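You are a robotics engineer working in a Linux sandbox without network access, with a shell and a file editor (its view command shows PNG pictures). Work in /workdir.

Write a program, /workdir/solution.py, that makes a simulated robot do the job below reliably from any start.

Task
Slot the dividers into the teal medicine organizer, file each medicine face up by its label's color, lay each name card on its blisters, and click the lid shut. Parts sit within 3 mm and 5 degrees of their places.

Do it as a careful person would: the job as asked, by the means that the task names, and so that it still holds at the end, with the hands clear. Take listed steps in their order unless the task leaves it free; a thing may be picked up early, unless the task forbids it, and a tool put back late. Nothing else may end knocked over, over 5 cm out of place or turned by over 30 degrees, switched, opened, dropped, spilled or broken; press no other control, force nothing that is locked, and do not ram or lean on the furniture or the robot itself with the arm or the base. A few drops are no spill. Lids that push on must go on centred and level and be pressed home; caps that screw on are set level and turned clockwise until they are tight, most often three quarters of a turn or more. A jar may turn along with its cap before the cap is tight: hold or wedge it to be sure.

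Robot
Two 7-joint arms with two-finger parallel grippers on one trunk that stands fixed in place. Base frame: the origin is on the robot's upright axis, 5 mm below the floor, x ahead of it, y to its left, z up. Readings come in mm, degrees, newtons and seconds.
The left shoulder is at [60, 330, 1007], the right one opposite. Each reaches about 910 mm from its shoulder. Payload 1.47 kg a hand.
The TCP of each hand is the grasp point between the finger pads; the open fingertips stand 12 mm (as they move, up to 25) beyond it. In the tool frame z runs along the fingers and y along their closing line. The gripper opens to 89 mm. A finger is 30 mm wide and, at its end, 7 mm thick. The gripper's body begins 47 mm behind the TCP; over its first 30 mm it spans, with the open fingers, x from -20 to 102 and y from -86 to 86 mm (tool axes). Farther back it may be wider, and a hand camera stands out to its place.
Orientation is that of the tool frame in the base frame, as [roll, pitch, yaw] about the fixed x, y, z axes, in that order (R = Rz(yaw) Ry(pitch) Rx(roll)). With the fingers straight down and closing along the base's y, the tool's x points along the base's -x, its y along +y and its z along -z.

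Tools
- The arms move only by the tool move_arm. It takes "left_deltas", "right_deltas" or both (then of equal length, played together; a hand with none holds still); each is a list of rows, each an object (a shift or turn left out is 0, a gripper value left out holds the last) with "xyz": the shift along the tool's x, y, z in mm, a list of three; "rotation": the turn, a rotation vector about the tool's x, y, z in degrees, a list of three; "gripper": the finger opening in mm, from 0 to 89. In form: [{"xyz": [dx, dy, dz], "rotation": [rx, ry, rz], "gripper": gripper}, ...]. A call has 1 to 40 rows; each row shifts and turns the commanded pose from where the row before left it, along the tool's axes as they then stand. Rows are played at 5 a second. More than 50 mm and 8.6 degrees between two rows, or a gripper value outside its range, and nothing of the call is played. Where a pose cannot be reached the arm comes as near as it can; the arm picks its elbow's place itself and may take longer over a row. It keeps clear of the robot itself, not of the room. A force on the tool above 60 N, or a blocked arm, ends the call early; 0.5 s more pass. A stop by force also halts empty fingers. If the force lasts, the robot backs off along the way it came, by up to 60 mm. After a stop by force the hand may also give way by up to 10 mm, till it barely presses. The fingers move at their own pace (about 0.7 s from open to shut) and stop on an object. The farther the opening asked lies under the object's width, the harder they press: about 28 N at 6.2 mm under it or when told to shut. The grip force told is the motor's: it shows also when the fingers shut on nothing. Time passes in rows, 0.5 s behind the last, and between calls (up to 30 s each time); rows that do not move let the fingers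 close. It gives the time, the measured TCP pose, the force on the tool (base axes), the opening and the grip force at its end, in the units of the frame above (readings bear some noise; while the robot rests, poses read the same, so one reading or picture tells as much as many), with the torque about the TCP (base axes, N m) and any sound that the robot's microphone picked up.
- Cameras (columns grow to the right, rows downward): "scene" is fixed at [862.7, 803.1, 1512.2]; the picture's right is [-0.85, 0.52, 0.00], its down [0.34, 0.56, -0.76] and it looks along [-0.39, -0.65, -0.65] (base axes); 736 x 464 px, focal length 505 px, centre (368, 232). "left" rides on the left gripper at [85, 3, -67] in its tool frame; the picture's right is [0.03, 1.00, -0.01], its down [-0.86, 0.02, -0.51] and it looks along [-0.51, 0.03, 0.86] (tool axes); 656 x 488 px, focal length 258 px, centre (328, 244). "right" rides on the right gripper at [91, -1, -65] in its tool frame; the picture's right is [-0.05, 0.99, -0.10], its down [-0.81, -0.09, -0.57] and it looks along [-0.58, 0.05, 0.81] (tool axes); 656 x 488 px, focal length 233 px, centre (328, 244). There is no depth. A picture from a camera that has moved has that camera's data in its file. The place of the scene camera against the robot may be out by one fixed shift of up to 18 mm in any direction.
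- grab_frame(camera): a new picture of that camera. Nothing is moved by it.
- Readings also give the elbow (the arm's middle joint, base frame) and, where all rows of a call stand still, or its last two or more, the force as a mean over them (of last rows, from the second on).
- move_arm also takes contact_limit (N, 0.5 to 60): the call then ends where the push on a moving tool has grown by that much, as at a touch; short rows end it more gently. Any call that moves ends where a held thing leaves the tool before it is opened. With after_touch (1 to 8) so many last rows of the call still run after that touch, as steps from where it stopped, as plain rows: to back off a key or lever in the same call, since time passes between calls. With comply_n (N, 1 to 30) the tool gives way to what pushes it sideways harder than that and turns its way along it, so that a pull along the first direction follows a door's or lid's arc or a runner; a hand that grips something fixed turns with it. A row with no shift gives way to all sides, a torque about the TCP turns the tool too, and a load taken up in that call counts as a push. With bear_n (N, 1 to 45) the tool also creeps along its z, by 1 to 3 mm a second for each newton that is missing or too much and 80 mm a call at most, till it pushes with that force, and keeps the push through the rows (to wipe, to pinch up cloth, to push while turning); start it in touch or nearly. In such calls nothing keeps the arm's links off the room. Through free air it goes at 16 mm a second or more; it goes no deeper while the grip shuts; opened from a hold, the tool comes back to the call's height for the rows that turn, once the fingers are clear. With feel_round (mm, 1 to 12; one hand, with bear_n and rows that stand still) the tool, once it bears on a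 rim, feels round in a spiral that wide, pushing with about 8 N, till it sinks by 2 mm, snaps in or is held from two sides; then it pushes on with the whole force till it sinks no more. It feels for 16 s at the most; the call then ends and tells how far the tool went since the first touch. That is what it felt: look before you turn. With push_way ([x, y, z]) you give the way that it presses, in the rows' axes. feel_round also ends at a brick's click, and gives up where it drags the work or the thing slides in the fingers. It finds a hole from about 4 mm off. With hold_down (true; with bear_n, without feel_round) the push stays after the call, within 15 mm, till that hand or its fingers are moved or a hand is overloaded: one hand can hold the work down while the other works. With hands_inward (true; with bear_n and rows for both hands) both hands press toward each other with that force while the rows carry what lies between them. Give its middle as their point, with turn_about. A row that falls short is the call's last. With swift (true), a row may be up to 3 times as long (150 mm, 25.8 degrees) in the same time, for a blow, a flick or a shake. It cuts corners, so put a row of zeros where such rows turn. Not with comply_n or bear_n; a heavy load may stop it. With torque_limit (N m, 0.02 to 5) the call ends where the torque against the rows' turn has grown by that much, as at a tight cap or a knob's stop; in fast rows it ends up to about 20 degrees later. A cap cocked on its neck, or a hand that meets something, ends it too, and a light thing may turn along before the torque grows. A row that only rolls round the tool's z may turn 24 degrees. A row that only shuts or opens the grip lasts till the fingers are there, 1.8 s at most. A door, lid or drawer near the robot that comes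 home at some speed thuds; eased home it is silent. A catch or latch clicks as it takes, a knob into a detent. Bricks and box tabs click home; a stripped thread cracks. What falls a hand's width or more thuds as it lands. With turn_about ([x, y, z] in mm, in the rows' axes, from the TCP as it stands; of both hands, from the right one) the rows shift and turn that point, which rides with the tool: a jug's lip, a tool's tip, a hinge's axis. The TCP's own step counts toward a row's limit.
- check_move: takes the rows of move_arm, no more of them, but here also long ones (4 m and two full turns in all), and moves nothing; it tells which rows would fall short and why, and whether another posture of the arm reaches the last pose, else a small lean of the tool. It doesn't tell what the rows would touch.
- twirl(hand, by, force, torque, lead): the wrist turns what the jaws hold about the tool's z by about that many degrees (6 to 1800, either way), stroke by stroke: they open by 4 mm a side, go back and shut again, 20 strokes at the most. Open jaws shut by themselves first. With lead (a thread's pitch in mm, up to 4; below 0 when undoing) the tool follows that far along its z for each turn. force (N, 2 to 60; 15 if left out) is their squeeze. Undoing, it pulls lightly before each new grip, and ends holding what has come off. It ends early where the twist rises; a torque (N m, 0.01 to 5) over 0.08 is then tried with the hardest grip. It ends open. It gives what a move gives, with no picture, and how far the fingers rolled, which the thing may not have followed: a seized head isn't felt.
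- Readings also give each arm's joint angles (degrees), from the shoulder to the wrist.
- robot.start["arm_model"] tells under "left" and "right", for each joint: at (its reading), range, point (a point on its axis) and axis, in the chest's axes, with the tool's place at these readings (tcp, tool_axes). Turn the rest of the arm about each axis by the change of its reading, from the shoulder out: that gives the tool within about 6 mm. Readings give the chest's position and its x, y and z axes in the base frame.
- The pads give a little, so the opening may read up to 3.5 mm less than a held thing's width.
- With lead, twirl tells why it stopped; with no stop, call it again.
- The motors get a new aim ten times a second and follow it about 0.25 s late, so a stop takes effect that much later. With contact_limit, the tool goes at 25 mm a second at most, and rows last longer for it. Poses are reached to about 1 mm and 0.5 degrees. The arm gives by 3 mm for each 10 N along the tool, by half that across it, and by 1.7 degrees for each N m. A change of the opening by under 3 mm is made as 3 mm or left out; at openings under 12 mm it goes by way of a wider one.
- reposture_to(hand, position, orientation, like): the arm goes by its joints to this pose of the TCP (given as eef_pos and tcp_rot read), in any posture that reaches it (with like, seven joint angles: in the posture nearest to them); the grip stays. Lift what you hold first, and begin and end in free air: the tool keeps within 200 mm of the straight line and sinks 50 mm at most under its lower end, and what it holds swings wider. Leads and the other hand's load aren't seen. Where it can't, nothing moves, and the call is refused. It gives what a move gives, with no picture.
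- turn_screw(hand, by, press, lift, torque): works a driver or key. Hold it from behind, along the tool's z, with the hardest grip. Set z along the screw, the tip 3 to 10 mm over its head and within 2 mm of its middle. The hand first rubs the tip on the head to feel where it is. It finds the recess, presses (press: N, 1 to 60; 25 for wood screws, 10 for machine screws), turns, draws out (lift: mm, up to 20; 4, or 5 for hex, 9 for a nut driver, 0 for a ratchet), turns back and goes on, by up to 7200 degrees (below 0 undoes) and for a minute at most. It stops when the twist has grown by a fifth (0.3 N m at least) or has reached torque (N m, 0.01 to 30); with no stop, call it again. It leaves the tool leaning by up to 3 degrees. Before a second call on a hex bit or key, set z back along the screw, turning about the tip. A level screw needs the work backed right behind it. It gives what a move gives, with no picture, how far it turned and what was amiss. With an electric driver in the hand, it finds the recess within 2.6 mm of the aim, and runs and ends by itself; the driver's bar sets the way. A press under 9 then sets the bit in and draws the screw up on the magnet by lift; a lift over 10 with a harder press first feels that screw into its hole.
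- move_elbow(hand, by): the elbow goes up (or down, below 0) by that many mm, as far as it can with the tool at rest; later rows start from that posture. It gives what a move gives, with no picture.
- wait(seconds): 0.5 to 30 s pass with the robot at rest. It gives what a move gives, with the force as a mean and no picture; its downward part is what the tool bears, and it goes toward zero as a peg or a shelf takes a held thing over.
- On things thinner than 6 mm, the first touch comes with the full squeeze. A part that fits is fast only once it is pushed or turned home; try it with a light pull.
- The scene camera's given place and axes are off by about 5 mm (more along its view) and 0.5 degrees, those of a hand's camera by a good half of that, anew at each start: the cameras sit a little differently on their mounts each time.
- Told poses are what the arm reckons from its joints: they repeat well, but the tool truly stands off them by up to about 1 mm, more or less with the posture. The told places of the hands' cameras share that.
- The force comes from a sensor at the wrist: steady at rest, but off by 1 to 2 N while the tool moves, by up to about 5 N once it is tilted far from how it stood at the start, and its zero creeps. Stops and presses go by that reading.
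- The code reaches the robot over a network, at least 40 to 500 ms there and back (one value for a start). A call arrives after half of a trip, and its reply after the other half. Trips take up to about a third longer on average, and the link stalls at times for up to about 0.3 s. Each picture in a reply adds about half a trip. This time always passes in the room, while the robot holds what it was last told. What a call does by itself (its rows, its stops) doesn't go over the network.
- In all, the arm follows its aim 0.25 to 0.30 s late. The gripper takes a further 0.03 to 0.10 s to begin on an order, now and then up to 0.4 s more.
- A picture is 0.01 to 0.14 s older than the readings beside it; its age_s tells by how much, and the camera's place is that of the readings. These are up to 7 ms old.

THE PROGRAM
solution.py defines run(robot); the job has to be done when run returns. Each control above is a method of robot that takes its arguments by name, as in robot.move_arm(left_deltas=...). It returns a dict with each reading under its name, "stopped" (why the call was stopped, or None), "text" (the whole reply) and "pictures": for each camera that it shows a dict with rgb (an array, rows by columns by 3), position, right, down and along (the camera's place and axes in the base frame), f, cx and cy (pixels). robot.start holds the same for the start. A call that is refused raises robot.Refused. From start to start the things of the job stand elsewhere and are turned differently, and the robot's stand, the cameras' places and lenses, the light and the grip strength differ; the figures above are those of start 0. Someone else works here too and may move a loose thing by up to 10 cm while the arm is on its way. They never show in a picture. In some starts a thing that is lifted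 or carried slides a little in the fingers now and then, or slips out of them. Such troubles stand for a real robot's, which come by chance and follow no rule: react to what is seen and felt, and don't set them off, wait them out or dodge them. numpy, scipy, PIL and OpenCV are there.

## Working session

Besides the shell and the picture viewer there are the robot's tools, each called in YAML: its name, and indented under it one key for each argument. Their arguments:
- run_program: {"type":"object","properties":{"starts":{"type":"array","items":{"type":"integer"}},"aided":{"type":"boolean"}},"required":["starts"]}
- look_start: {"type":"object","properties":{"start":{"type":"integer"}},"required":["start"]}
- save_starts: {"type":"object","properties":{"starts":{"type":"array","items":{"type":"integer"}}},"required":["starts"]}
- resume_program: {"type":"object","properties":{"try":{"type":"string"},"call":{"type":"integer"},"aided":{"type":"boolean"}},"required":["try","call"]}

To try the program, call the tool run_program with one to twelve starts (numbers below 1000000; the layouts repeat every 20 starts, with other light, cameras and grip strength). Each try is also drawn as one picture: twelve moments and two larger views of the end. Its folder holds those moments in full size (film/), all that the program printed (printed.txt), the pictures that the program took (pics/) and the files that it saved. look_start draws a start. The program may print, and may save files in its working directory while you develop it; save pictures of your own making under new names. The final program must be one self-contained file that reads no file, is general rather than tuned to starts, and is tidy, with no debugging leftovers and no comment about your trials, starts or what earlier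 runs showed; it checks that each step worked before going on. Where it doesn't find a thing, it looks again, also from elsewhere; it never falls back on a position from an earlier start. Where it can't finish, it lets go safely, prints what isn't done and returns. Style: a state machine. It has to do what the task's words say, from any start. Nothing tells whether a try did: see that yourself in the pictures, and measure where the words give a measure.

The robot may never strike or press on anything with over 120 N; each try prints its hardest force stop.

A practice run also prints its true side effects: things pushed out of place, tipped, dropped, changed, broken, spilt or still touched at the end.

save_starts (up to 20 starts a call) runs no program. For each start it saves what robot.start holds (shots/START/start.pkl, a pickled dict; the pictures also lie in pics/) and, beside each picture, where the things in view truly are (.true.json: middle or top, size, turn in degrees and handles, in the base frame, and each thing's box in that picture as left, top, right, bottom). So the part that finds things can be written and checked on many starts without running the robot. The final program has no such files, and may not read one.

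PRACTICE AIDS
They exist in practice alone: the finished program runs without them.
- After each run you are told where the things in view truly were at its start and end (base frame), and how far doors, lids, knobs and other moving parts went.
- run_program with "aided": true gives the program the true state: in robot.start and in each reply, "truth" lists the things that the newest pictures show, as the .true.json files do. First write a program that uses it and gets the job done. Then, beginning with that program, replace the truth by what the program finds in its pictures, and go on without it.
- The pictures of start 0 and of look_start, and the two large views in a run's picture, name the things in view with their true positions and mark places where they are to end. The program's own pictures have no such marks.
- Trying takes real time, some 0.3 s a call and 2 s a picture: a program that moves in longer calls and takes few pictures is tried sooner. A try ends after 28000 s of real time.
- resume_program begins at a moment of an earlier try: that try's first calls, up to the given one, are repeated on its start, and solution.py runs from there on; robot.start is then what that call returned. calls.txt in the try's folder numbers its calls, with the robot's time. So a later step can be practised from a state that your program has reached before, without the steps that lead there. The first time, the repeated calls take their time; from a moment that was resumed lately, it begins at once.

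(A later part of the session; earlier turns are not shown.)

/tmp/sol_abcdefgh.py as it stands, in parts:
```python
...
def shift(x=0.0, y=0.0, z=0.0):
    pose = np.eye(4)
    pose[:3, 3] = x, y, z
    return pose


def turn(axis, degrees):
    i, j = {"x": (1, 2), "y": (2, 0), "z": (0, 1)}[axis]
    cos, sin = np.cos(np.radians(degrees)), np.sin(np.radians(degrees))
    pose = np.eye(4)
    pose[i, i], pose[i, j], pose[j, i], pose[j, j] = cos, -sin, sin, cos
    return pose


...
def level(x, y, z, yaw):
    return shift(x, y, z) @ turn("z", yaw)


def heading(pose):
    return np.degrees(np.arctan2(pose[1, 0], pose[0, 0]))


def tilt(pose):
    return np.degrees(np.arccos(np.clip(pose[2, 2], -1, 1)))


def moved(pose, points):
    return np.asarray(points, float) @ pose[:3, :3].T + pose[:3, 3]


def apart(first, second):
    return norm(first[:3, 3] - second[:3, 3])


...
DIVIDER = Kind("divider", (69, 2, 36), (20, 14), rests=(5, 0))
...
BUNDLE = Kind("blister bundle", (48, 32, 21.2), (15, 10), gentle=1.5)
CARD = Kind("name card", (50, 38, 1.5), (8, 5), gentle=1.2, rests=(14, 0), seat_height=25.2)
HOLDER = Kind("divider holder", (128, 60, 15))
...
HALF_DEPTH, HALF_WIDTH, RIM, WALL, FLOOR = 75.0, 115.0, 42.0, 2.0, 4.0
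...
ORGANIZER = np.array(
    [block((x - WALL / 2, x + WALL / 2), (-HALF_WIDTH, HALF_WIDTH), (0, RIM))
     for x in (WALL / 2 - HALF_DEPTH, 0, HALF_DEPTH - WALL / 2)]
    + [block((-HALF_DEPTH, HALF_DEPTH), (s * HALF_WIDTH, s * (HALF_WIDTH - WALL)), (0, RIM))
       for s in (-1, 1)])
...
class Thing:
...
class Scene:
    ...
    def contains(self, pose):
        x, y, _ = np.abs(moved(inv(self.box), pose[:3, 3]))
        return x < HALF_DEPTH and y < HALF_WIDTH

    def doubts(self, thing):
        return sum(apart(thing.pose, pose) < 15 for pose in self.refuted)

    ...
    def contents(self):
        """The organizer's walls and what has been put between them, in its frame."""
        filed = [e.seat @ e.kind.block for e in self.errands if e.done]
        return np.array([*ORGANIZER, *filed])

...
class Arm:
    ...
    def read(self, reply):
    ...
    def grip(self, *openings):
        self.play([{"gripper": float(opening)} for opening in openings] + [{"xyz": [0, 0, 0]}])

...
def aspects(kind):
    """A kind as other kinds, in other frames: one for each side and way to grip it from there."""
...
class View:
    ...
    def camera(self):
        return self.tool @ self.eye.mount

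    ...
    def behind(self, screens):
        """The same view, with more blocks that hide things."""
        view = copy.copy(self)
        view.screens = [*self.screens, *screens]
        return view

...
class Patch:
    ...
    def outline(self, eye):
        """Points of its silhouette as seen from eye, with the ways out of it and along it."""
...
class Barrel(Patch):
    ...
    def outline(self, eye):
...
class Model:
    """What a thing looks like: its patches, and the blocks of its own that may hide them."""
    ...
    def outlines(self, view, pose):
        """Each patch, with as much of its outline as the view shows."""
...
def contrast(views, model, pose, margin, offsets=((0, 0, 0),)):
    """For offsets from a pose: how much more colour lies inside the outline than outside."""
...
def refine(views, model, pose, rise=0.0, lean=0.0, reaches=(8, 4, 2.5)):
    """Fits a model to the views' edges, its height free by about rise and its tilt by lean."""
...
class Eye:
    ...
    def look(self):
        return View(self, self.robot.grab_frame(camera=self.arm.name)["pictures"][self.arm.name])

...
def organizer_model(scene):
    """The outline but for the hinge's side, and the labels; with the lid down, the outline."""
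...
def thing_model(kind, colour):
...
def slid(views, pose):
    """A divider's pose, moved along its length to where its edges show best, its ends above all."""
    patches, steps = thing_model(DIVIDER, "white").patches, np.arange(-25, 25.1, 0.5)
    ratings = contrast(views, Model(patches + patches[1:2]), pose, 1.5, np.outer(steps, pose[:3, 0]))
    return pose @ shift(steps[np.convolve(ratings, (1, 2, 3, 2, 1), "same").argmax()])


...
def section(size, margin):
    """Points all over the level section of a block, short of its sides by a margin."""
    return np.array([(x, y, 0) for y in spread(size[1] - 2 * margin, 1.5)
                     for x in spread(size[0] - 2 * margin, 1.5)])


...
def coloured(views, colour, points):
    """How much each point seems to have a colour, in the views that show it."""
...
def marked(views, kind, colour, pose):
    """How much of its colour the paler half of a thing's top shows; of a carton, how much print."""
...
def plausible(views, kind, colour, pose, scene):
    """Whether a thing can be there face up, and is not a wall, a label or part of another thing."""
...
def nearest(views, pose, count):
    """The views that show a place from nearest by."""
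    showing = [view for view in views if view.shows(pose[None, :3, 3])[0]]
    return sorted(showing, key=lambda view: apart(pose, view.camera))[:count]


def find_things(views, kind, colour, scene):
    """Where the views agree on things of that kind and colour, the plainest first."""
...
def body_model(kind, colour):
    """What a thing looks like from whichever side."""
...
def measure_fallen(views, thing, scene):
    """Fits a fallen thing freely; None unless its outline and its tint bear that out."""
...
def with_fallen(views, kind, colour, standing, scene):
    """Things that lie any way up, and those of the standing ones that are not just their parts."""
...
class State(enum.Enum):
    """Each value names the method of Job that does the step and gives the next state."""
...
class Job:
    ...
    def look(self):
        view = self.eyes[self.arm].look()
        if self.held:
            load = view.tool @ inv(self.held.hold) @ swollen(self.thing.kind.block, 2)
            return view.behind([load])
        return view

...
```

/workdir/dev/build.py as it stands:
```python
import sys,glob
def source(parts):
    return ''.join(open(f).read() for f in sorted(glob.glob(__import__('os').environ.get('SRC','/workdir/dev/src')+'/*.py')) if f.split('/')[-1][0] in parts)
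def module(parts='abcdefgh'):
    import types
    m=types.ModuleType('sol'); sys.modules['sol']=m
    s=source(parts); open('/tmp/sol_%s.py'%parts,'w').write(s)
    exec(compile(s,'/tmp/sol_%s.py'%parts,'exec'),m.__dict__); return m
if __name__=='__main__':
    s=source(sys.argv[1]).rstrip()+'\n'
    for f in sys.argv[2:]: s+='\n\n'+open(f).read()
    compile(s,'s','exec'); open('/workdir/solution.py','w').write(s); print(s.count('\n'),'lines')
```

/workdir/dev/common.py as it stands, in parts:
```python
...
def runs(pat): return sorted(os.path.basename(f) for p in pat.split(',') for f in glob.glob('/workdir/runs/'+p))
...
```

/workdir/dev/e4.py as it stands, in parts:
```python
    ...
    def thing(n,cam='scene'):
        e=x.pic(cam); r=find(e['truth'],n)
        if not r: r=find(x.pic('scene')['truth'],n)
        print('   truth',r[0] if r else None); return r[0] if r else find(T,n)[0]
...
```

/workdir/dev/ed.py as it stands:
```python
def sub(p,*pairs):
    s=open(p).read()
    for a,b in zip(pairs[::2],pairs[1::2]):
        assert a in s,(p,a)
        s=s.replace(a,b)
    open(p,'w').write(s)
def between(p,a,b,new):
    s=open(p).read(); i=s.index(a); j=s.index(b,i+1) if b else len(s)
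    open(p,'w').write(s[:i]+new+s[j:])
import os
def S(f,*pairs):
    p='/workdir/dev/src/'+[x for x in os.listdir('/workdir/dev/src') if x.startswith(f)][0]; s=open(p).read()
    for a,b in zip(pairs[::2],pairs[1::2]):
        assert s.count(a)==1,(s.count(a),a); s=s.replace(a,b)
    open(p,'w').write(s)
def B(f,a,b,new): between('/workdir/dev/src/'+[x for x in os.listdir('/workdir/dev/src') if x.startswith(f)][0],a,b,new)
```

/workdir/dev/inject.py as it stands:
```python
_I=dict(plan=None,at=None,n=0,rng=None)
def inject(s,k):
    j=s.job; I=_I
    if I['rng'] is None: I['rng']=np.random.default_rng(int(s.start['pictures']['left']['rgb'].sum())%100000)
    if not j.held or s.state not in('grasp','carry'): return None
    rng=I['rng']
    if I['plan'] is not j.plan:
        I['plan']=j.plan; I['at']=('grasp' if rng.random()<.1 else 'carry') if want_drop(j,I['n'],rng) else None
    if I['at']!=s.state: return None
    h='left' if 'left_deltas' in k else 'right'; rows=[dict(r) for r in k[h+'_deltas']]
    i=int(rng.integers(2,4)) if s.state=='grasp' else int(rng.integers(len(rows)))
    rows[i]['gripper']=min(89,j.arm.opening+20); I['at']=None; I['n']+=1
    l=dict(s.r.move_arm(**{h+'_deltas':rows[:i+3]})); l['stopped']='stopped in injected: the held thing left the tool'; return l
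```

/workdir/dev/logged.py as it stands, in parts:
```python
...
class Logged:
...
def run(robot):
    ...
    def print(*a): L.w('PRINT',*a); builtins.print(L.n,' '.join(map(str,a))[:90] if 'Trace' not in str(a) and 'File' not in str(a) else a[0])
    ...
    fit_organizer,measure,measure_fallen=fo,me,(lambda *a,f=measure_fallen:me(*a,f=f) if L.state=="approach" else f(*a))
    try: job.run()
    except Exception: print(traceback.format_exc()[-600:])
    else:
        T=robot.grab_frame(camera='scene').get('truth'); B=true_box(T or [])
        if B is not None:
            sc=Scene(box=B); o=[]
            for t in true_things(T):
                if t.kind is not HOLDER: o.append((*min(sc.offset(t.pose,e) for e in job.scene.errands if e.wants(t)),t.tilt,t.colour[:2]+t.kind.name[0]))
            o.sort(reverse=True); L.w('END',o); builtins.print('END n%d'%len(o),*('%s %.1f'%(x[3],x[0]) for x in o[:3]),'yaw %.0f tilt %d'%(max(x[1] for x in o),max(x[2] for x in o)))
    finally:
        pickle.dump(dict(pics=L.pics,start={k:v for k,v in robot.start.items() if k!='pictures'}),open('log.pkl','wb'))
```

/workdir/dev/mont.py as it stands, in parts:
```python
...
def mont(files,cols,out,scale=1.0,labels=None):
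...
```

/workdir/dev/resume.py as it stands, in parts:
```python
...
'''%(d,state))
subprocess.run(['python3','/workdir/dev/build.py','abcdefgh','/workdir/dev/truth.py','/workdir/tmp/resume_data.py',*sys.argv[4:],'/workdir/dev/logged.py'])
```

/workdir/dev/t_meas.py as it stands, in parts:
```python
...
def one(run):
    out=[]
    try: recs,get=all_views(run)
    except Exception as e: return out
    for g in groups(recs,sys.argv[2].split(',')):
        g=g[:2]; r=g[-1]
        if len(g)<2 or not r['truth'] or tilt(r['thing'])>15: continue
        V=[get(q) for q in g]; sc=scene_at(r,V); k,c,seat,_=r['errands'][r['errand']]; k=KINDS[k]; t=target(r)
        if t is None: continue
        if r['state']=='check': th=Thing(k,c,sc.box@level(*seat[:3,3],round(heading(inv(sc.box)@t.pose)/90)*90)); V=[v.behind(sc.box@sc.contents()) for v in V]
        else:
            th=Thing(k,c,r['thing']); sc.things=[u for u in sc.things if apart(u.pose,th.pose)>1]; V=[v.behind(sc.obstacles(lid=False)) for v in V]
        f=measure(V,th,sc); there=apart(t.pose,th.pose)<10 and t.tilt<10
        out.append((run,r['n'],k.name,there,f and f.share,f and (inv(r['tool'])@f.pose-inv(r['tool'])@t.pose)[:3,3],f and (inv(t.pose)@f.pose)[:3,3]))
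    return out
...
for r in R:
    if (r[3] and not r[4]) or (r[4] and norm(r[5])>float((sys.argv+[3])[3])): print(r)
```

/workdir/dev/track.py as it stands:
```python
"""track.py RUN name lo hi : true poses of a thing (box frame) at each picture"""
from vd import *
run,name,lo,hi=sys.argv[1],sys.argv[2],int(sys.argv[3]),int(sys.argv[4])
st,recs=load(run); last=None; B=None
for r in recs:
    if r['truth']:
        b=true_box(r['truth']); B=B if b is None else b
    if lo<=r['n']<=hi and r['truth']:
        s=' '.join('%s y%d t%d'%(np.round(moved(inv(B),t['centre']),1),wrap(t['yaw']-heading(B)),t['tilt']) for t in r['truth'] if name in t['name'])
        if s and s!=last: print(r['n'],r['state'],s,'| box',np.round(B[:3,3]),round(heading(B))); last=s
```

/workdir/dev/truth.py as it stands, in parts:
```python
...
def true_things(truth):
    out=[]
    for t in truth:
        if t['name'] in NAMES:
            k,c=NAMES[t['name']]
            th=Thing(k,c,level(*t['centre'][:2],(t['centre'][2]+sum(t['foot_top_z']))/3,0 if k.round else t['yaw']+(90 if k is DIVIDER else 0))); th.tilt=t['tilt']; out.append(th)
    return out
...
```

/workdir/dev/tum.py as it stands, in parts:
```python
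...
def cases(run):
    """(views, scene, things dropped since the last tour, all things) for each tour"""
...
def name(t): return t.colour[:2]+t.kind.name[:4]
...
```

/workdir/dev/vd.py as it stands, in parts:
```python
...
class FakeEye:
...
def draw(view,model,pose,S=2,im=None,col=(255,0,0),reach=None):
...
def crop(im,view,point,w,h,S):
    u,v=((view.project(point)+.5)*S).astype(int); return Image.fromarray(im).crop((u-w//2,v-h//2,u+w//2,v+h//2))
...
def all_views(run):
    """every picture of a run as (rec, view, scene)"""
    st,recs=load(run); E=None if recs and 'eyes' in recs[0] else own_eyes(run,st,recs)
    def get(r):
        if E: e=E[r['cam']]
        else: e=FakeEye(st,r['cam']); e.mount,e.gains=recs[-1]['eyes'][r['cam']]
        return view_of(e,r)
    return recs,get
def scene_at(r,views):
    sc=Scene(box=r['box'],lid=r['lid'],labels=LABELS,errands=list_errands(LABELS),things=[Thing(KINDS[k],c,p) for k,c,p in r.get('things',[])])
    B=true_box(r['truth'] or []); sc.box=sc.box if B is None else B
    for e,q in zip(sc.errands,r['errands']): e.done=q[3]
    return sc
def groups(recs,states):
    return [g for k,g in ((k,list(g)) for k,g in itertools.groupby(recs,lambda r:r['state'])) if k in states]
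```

View /workdir/tmp/m.png

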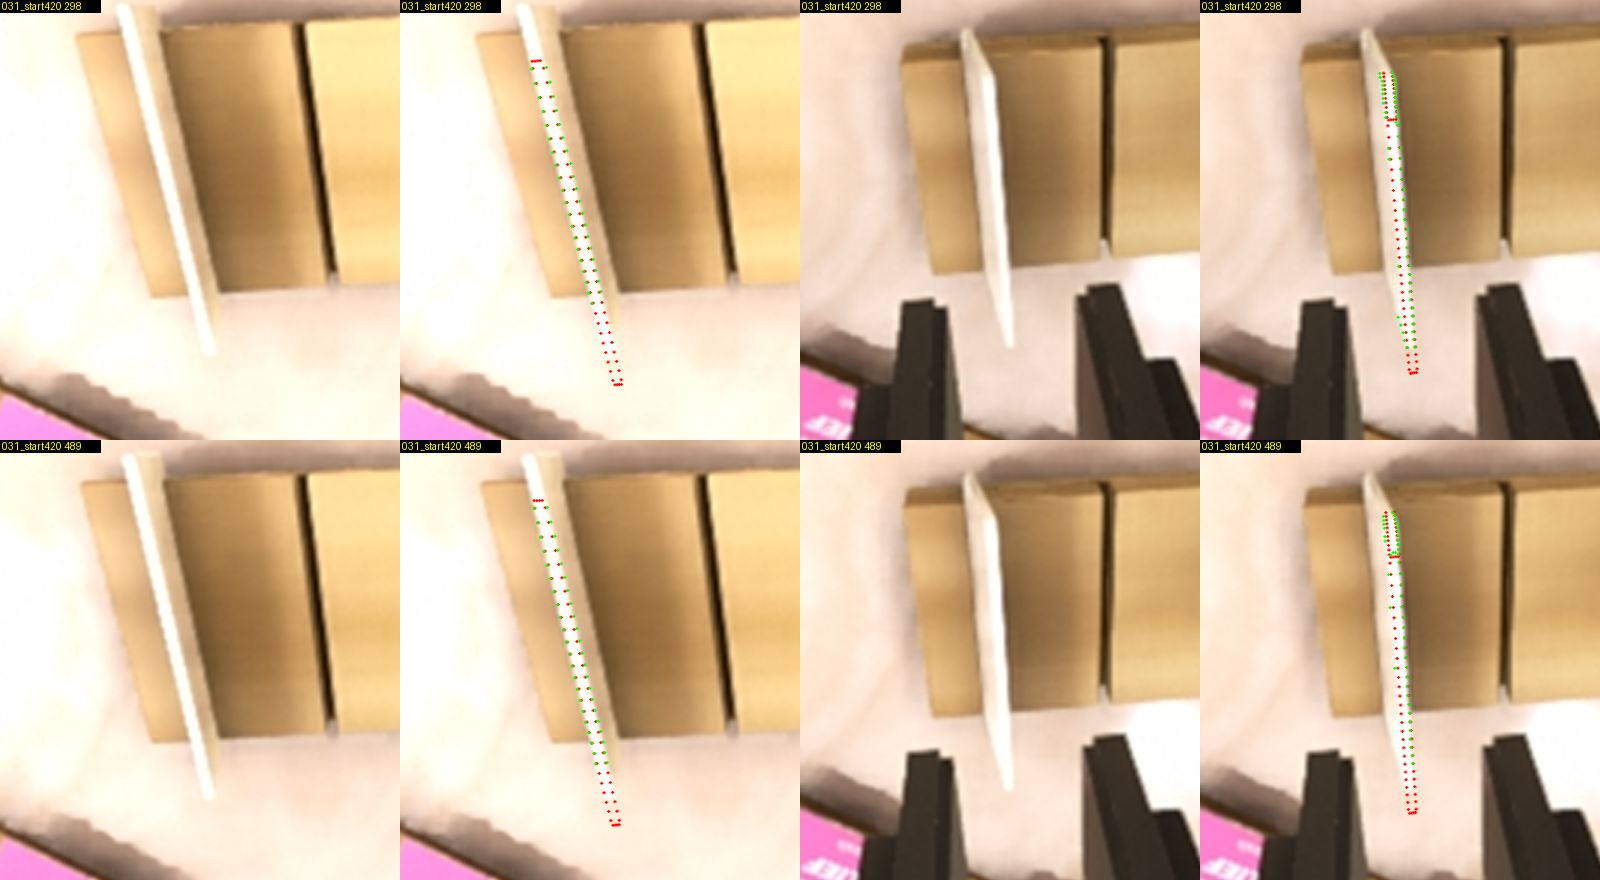

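```bash
cd /workdir/dev; cp -r src ../tmp/src_2030; python3 - <<'EOF'
from ed import *
B('f_','def slid(','def section(','''def slid(views, pose, leans):
    """A divider's pose, moved along its top edge and leaned about it to where it shows best."""
    patches, steps = thing_model(DIVIDER, "white").patches, np.arange(-25, 25.1, 0.5)
    model = Model(patches + patches[1:2] + body_model(DIVIDER, "white").patches * BODY)
    top = shift(z=DIVIDER.size[2] / 2)
    poses = [level(*(pose @ top)[:3, 3], heading(pose)) @ turn("x", lean) @ inv(top) for lean in leans]
    ratings = np.array([
        np.convolve(contrast(views, model, leaning, 1.5, np.outer(steps, leaning[:3, 0])),
                    (1, 2, 3, 2, 1), "same") for leaning in poses])
    lean, step = np.unravel_index(ratings.argmax(), ratings.shape)
    return poses[lean] @ shift(steps[step])


def settle(views, kind, colour, pose, scene):
    """Sets a thing on the rest that its fitted height tells, unless it fits far better tipped."""
    model, inside = thing_model(kind, colour), scene.contains(pose)
    leans = (0,) if inside else (0, -SLOT_PLAY, SLOT_PLAY)
    if kind is DIVIDER and PRE:
        pose = slid(views, pose, leans)
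    fit = refine(views, model, pose, rise=15, reaches=(6, 4, 2.5))
    rests = {FLOOR, kind.seat_height} if inside else kind.rests
    gap = min((scene.counter + rest + kind.size[2] / 2 - fit.pose[2, 3] for rest in rests), key=abs)
    ray = fit.pose[:3, 3] - views[0].camera[:3, 3]
    resting = refine(views, model, shift(*ray * gap / ray[2]) @ fit.pose, reaches=(4, 2.5))
    pose = (resting if abs(gap) < 3.5 or resting.share > fit.share - 0.1 else fit).pose
    if kind is DIVIDER:
        return slid(views, pose, leans)
    tipped = refine(views, model, pose, rise=15, lean=30, reaches=(8, 6, 4, 2.5))
    return tipped.pose if tilt(tipped.pose) > 8 and tipped.share > max(0.7, fit.share + 0.2) else pose


''')
S('b_','HINGE = shift(76.5, 0, 43)','''SLOT_PLAY = 7       # how far a divider can lean in its holder
import os; BODY, PRE = map(int, os.environ.get("V", "11"))
HINGE = shift(76.5, 0, 43)''')
S('f_','''    if (worse > (0.6 if kind is DIVIDER else 0.3) and better > 0.45
            and plausible(views, kind, colour, pose, scene)):''','''    good = 0.6 if kind is DIVIDER else 0.45
    fair = good if kind is DIVIDER and scene.contains(pose) else 0.3
    if worse > fair and better > good and plausible(views, kind, colour, pose, scene):''')
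EOF
sed -i 's/(inv(t.pose)@f.pose)\[:3,3\]))$/(inv(t.pose)@f.pose)[:3,3],f and round(tilt(f.pose)),t.tilt))/; s/or (r\[4\] and norm(r\[5\])>float((sys.argv+\[3\])\[3\])): print(r)/or (r[4] and (norm(r[5])>float((sys.argv+[3])[3]) or abs(r[7]-r[8])>4)): print(r[0][1:3]+r[0][9:],*r[1:4],r[4] and round(r[4],2),*r[6:],end=" | ")/' t_meas.py
for v in 00 01 10 11; do echo; echo V=$v; V=$v python3 t_meas.py '027_*,028_*,031_*' approach | grep -v "^carton\|^tub\|^pot\|^blis\|^name"; done
```

```text
V=00
divider 102 [0.42 0.46 0.47 0.53 0.65] [ 0.18 -0.14 -0.03] [0.8  0.72 0.06] [2.91 2.66 0.27]
27420 33 divider True 1.0 [0.25 2.66 0.13] 7 0 | 27420 53 divider True 0.88 [-0.31 -1.91  0.13] 7 0 | 27420 223 name card True 0.69 [-2.91  0.69 -0.92] 0 0 | 27421 32 divider True 1.0 [0.38 1.97 0.13] 7 0 | 31421 32 divider True 1.0 [0.15 2.06 0.13] 7 0 | 

V=01
divider 102 [0.42 0.48 0.49 0.52 0.63] [ 0.17 -0.15 -0.  ] [0.8  0.72 0.02] [2.91 2.69 0.15]
27420 33 divider True 1.0 [-0.22  2.69  0.  ] 7 0 | 27420 53 divider True 0.89 [-0.3  -1.91  0.  ] 7 0 | 27420 223 name card True 0.69 [-2.91  0.69 -0.92] 0 0 | 27421 32 divider True 1.0 [0.39 2.   0.  ] 7 0 | 31421 32 divider True 0.98 [0.16 2.09 0.  ] 7 0 | 

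V=10
divider 102 [0.42 0.46 0.47 0.53 0.65] [ 0.2  -0.14 -0.04] [0.79 0.98 0.07] [2.91 3.02 0.3 ]
27420 33 divider True 1.0 [0.25 2.66 0.13] 7 0 | 27420 53 divider True 0.88 [-0.31 -1.91  0.13] 7 0 | 27420 223 name card True 0.69 [-2.91  0.69 -0.92] 0 0 | 27421 32 divider True 1.0 [0.38 1.97 0.13] 7 0 | 27422 32 divider True 0.67 [0.09 2.13 0.13] 7 0 | 27422 195 divider True 0.67 [0.6  1.81 0.13] 7 0 | 27424 33 divider True 0.84 [0.62 2.79 0.13] 7 0 | 27428 32 divider True 0.75 [-0.95  2.17  0.13] 7 0 | 28444 33 divider True 0.73 [1.39 2.25 0.13] 7 0 | 31420 33 divider True 0.98 [0.61 3.02 0.13] 7 0 | 31420 53 divider True 0.92 [-0.14 -2.09  0.13] 7 0 | 31421 32 divider True 1.0 [0.15 2.06 0.13] 7 0 | 31424 33 divider True 0.81 [0.68 2.53 0.13] 7 0 | 

V=11
divider 102 [0.42 0.48 0.49 0.52 0.63] [ 0.19 -0.15 -0.  ] [0.79 0.98 0.03] [2.91 3.05 0.16]
27420 33 divider True 1.0 [-0.22  2.69  0.  ] 7 0 | 27420 53 divider True 0.89 [-0.3  -1.91  0.  ] 7 0 | 27420 223 name card True 0.69 [-2.91  0.69 -0.92] 0 0 | 27421 32 divider True 1.0 [0.39 2.   0.  ] 7 0 | 27422 32 divider True 0.67 [0.32 2.13 0.  ] 7 0 | 27422 195 divider True 0.68 [0.38 1.8  0.  ] 7 0 | 27424 33 divider True 0.84 [0.6  2.76 0.  ] 7 0 | 27428 32 divider True 0.75 [-0.95  2.19  0.  ] 7 0 | 28444 33 divider True 0.74 [1.42 2.24 0.  ] 7 0 | 31420 33 divider True 0.98 [0.58 3.06 0.  ] 7 0 | 31420 53 divider True 0.92 [-0.15 -2.11  0.  ] 7 0 | 31421 32 divider True 0.98 [0.16 2.09 0.  ] 7 0 | 31424 33 divider True 0.81 [0.8  2.54 0.  ] 7 0 | 
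```

```bash
cd /workdir/dev; python3 - <<'EOF'
from ed import *
S('b_','''import os; BODY, PRE = map(int, os.environ.get("V", "11"))
''','')
S('f_',''' + body_model(DIVIDER, "white").patches * BODY)''',')',' and PRE:',':','''                    (1, 2, 3, 2, 1), "same") for leaning in poses])''','''                    (1, 2, 3, 2, 1), "same") - 0.03 * tilt(leaning) for leaning in poses])''')
EOF
python3 t_meas.py '027_*,028_*,031_*' approach; echo;  python3 t_meas.py '027_*,028_*,031_*' check; echo; ./F 031_start423 186 192; python3 track.py 031_start423 'blue blister bundle' 0 700 | cut -c1-70
```

```text
divider 102 [0.42 0.48 0.49 0.52 0.63] [ 0.17 -0.21 -0.  ] [0.79 0.58 0.03] [2.91 1.49 0.16]
carton 21 [0.39 0.46 0.47 0.49 0.52] [0.01 0.05 0.01] [0.58 0.46 0.12] [1.24 1.18 0.4 ]
tub 26 [0.59 0.61 0.63 0.63 0.64] [-0.11 -0.08 -0.  ] [0.79 0.45 0.01] [1.63 0.99 0.05]
pot 23 [0.4  0.41 0.43 0.49 0.54] [-0.39  0.27 -0.03] [0.53 0.57 0.29] [1.39 1.22 0.8 ]
blister bundle 68 [0.5  0.56 0.71 0.73 0.76] [-0.14 -0.07 -0.05] [0.67 0.57 0.16] [2.17 1.38 0.37]
name card 32 [0.54 0.6  0.61 0.66 0.67] [-0.03 -0.15  0.17] [0.87 0.48 0.85] [2.05 0.86 2.26]
27420 223 name card True 0.69 [-2.91  0.69 -0.92] 0 0 | 
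divider 87 [0.67 0.68 0.7  0.71 0.72] [ 0.16 -0.12 -0.01] [0.81 0.54 0.07] [2.93 1.93 0.39]
carton 21 [0.66 0.7  0.7  0.72 0.72] [ 0.05  0.03 -0.02] [0.67 0.54 0.1 ] [1.07 1.06 0.29]
tub 22 [0.58 0.58 0.58 0.59 0.6 ] [ 0.15 -0.16 -0.  ] [0.77 0.51 0.01] [1.86 1.52 0.02]
pot 21 [0.38 0.54 0.54 0.57 0.57] [0.17 0.22 0.03] [0.74 0.66 0.43] [1.69 1.68 0.81]
blister bundle 62 [0.55 0.76 0.76 0.76 0.77] [-0.44 -0.26 -0.05] [0.7  0.73 0.16] [2.13 2.17 0.34]
name card 30 [0.59 0.66 0.67 0.67 0.67] [-0.08 -0.14 -0.01] [0.84 0.63 0.28] [1.73 1.38 0.76]

186 l n12 353.7 463.3 855.2 | -180 0.1 89.6 | F 0.0 0.0 0.4 | g o 49.6 0.1 cont=4
187 l n3 354.1 462.5 846.9 | -180 0.1 89.6 | F 0.4 0.2 0.4 | g o 49.6 0.0 cont=3
188 l n3 353.8 463.5 846.9 | -180 0.1 90.1 | F 0.3 0.2 0.6 | g 35.5 31.4 o 31.9 0.8
189 l n3 353.8 463.5 846.9 | -180 0.1 90.1 | F 0.3 0.2 0.4 | g 35.2 31.2 o 31.9 1.1
190 l n3 353.8 463.5 846.9 | -180 0.1 90.1 | F 0.4 0.2 0.4 | g 35.0 31.1 o 31.9 1.9
191 l n4 354.1 463.2 909.5 | 179.9 0.0 90.1 | F 0.0 -0.2 0.4 | g o 51.6 0.0 STOP
PRINT grasp: the blue blister bundle slipped out of the fingers
-- let_go
192 l n13 354.2 463.3 970.9 | 179.9 0.0 90.1 | F 0.2 0.1 0.2 | g o 51.6 0.1 cont=12
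-- search
4 survey [-85.6 317.6  11. ] y81 t0 | box [493. 166. 816.] 10
42 place [-85.5 318.6  11. ] y81 t0 | box [493. 165. 816.] 10
61 place [-85.3 319.6  11. ] y81 t0 | box [493. 164. 816.] 10
79 place [-86.3 319.8  11. ] y81 t0 | box [494. 164. 816.] 10
97 place [-86.1 320.7  11. ] y81 t0 | box [494. 163. 816.] 10
194 search [-107.1  322.4   16. ] y77 t90 | box [494. 163. 816.] 10
```

```bash
cd /workdir/dev; cat > p13.py <<'EOF'
from tum import *
def sides():
    recs,get=all_views('031_start423')
    for g in groups(recs,('search',))[1:4]:
        g=g[:12]; sc=scene_at(g[-1],None); t=[t for r in recs if 194<=r['n']<230 for t in true_things(r['truth'] or []) if name(t)=='blblis'][0]; yield '423',[get(r) for r in g],sc,t
    recs,get=all_views('031_start425')
    for g in groups(recs,('search',)):
        if 250<g[0]['n']<300:
            g=g[:12]; sc=scene_at(g[-1],None); t=[t for r in g for t in true_things(r['truth'] or []) if name(t)=='grblis'][0]; yield '425',[get(r) for r in g],sc,t
    for run in runs('029_*'):
        for V,sc,new,U in cases(run):
            for t in new:
                if t.kind is BUNDLE and t.tilt==90 and t.pose[2,3]>500: yield run[9:]+name(t)[:2],V,sc,t
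if __name__=='__main__':
    ims=[];lab=[]
    for nm,V,sc,t in sides():
        V=[v.behind(sc.box@sc.contents()) for v in V]; N=nearest(V,t.pose,5); m=body_model(BUNDLE,t.colour); o=[]
        for a in (90,-90):
            P=t.pose@turn('x',a); f=refine(N,m,P,reaches=(4,2.5)); g=measure_fallen(N,Thing(BUNDLE,t.colour,f.pose),sc)
            o.append('%.2f d%.1f fill %.2f mk %.2f %s'%(f.share,apart(f.pose,P),coloured(N,t.colour,moved(f.pose,section(BUNDLE.size,3))).mean(),marked(N,BUNDLE,t.colour,f.pose),g and '%.2f'%g.rating))
        print(nm,' | '.join(o))
        for v in N[:2]: ims.append(crop(draw(v,None,P,2),v,P[:3,3],190,190,2)); lab.append(nm)
    mont(ims,8,'/workdir/tmp/m.png',1,lab)
EOF
python3 p13.py
```

```text
423 0.07 d1.7 fill 0.01 mk 0.00 None | 0.40 d1.0 fill 0.01 mk 0.04 None
423 0.07 d2.8 fill 0.01 mk 0.00 None | 0.40 d1.1 fill 0.01 mk 0.04 None
423 0.07 d1.0 fill 0.01 mk 0.00 None | 0.50 d2.3 fill 0.01 mk 0.04 None
425 0.48 d0.3 fill 0.12 mk 0.01 0.45 | 0.47 d0.9 fill 0.11 mk 0.04 0.45
521bl 0.55 d1.0 fill 0.11 mk 0.04 0.58 | 0.45 d1.4 fill 0.12 mk 0.01 0.58
523bl 0.14 d2.4 fill 0.04 mk 0.00 0.42 | 0.43 d1.8 fill 0.04 mk 0.04 0.42
525pi 0.69 d0.9 fill 0.12 mk 0.04 0.70 | 0.33 d1.1 fill 0.13 mk 0.00 0.70
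527bl 0.53 d1.7 fill 0.07 mk 0.04 0.55 | 0.26 d1.2 fill 0.06 mk 0.00 0.55
528pi 0.39 d0.9 fill 0.24 mk 0.00 0.55 | 0.53 d0.7 fill 0.23 mk 0.14 0.54
531gr 0.58 d0.6 fill 0.02 mk 0.04 None | 0.11 d1.5 fill 0.02 mk 0.00 None
531bl 0.24 d1.6 fill 0.09 mk 0.00 0.50 | 0.49 d0.3 fill 0.09 mk 0.04 0.46
537bl 0.52 d0.1 fill 0.15 mk 0.06 0.47 | 0.49 d1.2 fill 0.13 mk 0.08 0.45
```

View /workdir/tmp/m.png

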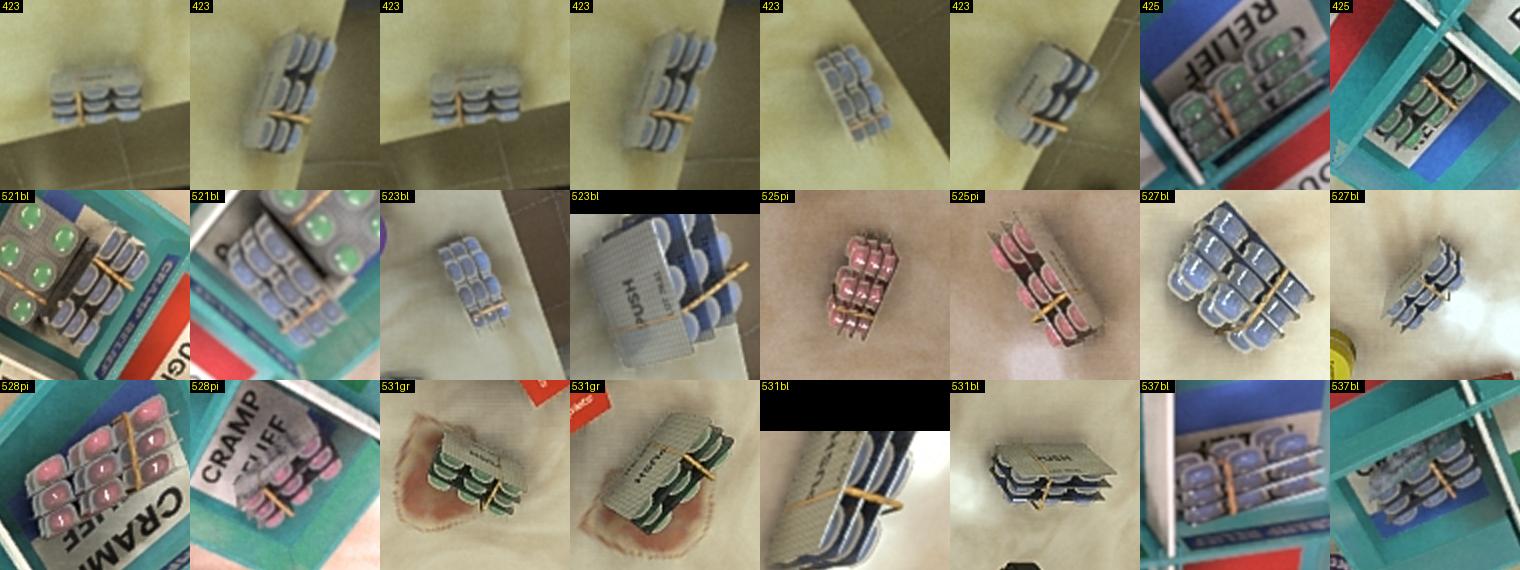

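```bash
cd /workdir/dev; python3 - <<'EOF'
from ed import *
S('g_','''SIDES = [turn("x", angle) for angle in (0, 180, 90, 270)] + [turn("y", angle) for angle in (90, 270)]
''','')
S('a_','''def spin(vector):''','''SIDES = [turn(*way) for way in zip("xxxxyy", (0, 180, 90, 270, 90, 270))]   # top, bottom, the rest


def spin(vector):''')
B('b_','''    @property
    def broadside(self):''','''    @property
    def spins''','''    @property
    def faces(self):
        """The frame of each face, with z pointing out, and the thing's size in that frame."""
        return [(side @ shift(z=size[2] / 2), size)
                for side in SIDES for size in [np.abs(self.size @ side[:3, :3]).round(3)]]

    def upper_face(self, pose):
        """The face that shows most from above at a pose."""
        return max(((pose @ face, size) for face, size in self.faces),
                   key=lambda face: face[0][2, 2] / face[1][2])

''')
S('g_','''    faces = [(side @ shift(z=size[2] / 2), size)
             for side in SIDES for size in [np.abs(kind.size @ side[:3, :3])]]
''','''    faces = kind.faces
''','''    frame, size = kind.broadside
    grid =''','''    face, size = min(kind.faces, key=lambda face: face[1][2])
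    grid =''','poses.append(pose @ inv(frame))','poses.append(pose @ shift(z=size[2] / 2) @ inv(face))',
'''    frame, size = kind.broadside
    back_up''','''    face, size = kind.upper_face(pose)
    back_up''','moved(pose @ frame @ shift(z=-size[2] / 2 * back_up), section(size, 3))','moved(face @ shift(z=-1 if back_up or kind.thin else -4), section(size, 3))',
'share > 0.42 and 0.025 < fill < 0.35','share > 0.36 and 0.025 < fill < 0.4')
S('d_','''    aspect, frame = max(aspects(thing.kind), key=lambda a: (thing.pose @ a[1])[2, 2] / a[0].size[2])
    length, width, height = aspect.size
    start = level(x, y, scene.counter + max(8, height - 5), heading(thing.pose @ frame))''','''    face, (length, width, height) = thing.kind.upper_face(thing.pose)
    start = level(x, y, scene.counter + max(8, height - 5), heading(face))''')
EOF
cat > p14.py <<'EOF'
from p13 import *
def one(i):
    nm,V,sc,t=next(itertools.islice(sides(),i,None)); V=[v.behind(sc.box@ORGANIZER) for v in V]
    st=find_things(V,t.kind,t.colour,sc)[:1]; F=with_fallen(V,t.kind,t.colour,st,sc); d=lambda f:'d%.0f t%.0f'%(apart(f.pose,t.pose),tilt(f.pose))+'+-'[int((inv(t.pose)@f.pose)[1,2]>0)]
    return '%s st[%s] all[%s]'%(nm,','.join(map(d,st)),','.join(map(d,F[:3])))
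print(' | '.join(Pool(2).map(one,range(12),1)))
EOF
sed -i 's/moved(f.pose,section(BUNDLE.size,3))/moved(BUNDLE.upper_face(f.pose)[0]@shift(z=-4),section(BUNDLE.upper_face(f.pose)[1],3))/' p13.py; python3 p13.py; time python3 p14.py
```

```text
423 0.07 d1.7 fill 0.03 mk 0.00 0.39 | 0.40 d1.0 fill 0.03 mk 0.04 0.39
423 0.07 d2.8 fill 0.03 mk 0.00 0.39 | 0.40 d1.1 fill 0.03 mk 0.04 None
423 0.07 d1.0 fill 0.03 mk 0.00 0.49 | 0.50 d2.3 fill 0.03 mk 0.04 0.51
425 0.48 d0.3 fill 0.15 mk 0.01 0.46 | 0.47 d0.9 fill 0.16 mk 0.04 0.45
521bl 0.55 d1.0 fill 0.15 mk 0.04 0.58 | 0.45 d1.4 fill 0.17 mk 0.01 0.57
523bl 0.14 d2.4 fill 0.09 mk 0.00 0.43 | 0.43 d1.8 fill 0.10 mk 0.04 0.42
525pi 0.69 d0.9 fill 0.16 mk 0.04 0.70 | 0.33 d1.1 fill 0.17 mk 0.00 0.71
527bl 0.53 d1.7 fill 0.10 mk 0.04 0.55 | 0.26 d1.2 fill 0.09 mk 0.00 0.55
528pi 0.39 d0.9 fill 0.23 mk 0.00 0.55 | 0.53 d0.7 fill 0.24 mk 0.14 0.54
531gr 0.58 d0.6 fill 0.04 mk 0.04 0.60 | 0.11 d1.5 fill 0.04 mk 0.00 0.60
531bl 0.24 d1.6 fill 0.12 mk 0.00 0.50 | 0.49 d0.3 fill 0.12 mk 0.04 0.46
537bl 0.52 d0.1 fill 0.16 mk 0.06 0.47 | 0.49 d1.2 fill 0.17 mk 0.08 0.45
423 st[] all[d2 t90-] | 423 st[] all[] | 423 st[] all[] | 425 st[] all[d2 t0-,d292 t90-] | 521bl st[] all[d1 t90+] | 523bl st[] all[d9 t90-] | 525pi st[d1 t0+] all[d2 t90+,d564 t90+] | 527bl st[] all[d136 t180+,d2 t90+] | 528pi st[d6 t0+] all[d1 t90-] | 531gr st[] all[d363 t180+,d1 t90+] | 531bl st[] all[d215 t180-,d1 t90-] | 537bl st[d7 t0+] all[d7 t0+,d454 t90-]
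real	3m54.151s
user	7m23.776s
sys	0m2.177s
```

```bash
cd /workdir/dev; pgrep -af "python3 p1" ; grep -n "broadside\|upper_face" src/*.py | cut -c1-150; python3 -c "import build; build.module(); print('builds')"
```

```text
src/b_parts.py:30:    def upper_face(self, pose):
src/d_planner.py:231:    face, (length, width, height) = thing.kind.upper_face(thing.pose)
src/g_fallen.py:118:    face, size = kind.upper_face(pose)
builds
```

```bash
cd /workdir/dev; python3 - <<'EOF'
from ed import *
S('b_','''        return sum(apart(thing.pose, pose) < 15 for pose in self.refuted)
''','''        return sum(apart(thing.pose, pose) < 15 and abs(tilt(thing.pose) - tilt(pose)) < 30
                   for pose in self.refuted)

    def slides(self, thing):
        """Whether a thing may be dragged: a standing divider may not, nor a card on its stand."""
        down = self.contains(thing.pose) or thing.pose[2, 3] < self.counter + 8
        return thing.fallen or not thing.kind.thin or (thing.kind is CARD and down)
''','# poses at which a close look found nothing','# poses at which a thing proved not to be')
S('g_','''    for fit in sorted(filter(None, fits), key=lambda fit: -fit.rating):
        if fit.rating > 0.28 and all(apart(fit.pose, thing.pose) > 45 for thing in things):
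            things.append(Thing(kind, colour, fit.pose))
''','''    for fit in sorted(filter(None, fits), key=lambda fit: scene.doubts(fit) / 4 - fit.rating):
        if fit.rating > 0.28 and all(apart(fit.pose, thing.pose) > 45 for thing in things):
            things.append(Thing(kind, colour, fit.pose))
''')
S('f_','''def lid_angle(''','''def has_stayed(view, scene):
    """Whether the organizer is still where it was, for all that one view tells."""
    model = organizer_model(scene)
    blind = sum(outline.shape[1] for _, outline in model.outlines(view, scene.box)) < 40
    fit = refine([view], model, scene.box)
    return blind or (fit.share > 0.3 and apart(fit.pose, scene.box) < 5)


def lid_angle(''')
S('h_','''        fit = refine([self.look()], organizer_model(scene), scene.box)
        short = arm.pose[2, 3] - tool[2, 3]
        shifted = fit.share < 0.3 or apart(fit.pose, scene.box) > 5
''','''        shifted, short = not has_stayed(self.look(), scene), arm.pose[2, 3] - tool[2, 3]
''','''        self.latched = False
''','''        self.vain_looks = []        # the poses from which the last close look showed nothing
        self.latched = False
''','for other in (tool, *seen)) / 5','for other in (tool, *seen, *self.vain_looks)) / 5','''                thing.pose = fit.pose
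                return True
        return False
''','''                thing.pose, self.vain_looks = fit.pose, []
                return True
        self.vain_looks = poses
        return False
''','awkward = self.thing.fallen and self.thing.kind.thin and self.plan.cost > 115','awkward = self.plan.cost > 115 and scene.slides(self.thing)',
'if self.thing.fallen or not self.thing.kind.thin:','if scene.slides(self.thing):',
'''            self.scene.shunned.append(arm.pose)
''','''            self.scene.shunned.append(arm.pose)
            self.scene.refuted += [self.thing.pose] * (not grip.flat)
''','except (Setback, self.robot.Refused) as setback:','except (Setback, self.robot.Refused, *FAILED_FITS) as setback:',
'''NUDGES = 0, 0, 2.5, -2.5, 0, 4.5, -4.5
''','''NUDGES = 0, 0, 2.5, -2.5, 0, 4.5, -4.5

FAILED_FITS = ValueError, cv2.error     # raised where a picture gives a fit nothing to work on
''')
EOF
python3 t_plan.py | tail -3
cat > x_div.py <<'EOF'
def want_drop(j,n,rng): return j.thing.kind is DIVIDER and n<2 and not j.thing.fallen and rng.random()<.6
_choose=Job.choose
def _only_dividers(self):
    s=_choose(self)
    return State.RETIRE if all(e.done for e in self.scene.errands if e.stage==0) else s
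Job.choose=_only_dividers
EOF
sed -i "s/'grasp' if rng.random()<.1/'grasp' if rng.random()<.4/" inject.py
python3 - <<'EOF'
s=open('/workdir/dev/logged.py').read()
s=s.replace("if t.kind is not HOLDER: o.append","if t.kind is not HOLDER and ('_only_dividers' not in globals() or t.kind is DIVIDER): o.append")
open('/workdir/dev/logged.py','w').write(s)
EOF
cd ..; python3 dev/build.py abcdefgh dev/truth.py dev/inject.py dev/x_div.py dev/logged.py
```

```text
17 2.5s carr [  0.  -6. 180.] b28 l c26 l0 g16.6
18 2.6s carr [   0.    6. -180.] b28 l c27 l0 g18.7
19 3.0s carr [4. 0. 0.] b28 l c25 l0 g18.7 | namg r c33 l25 g4.7
2206 lines
```

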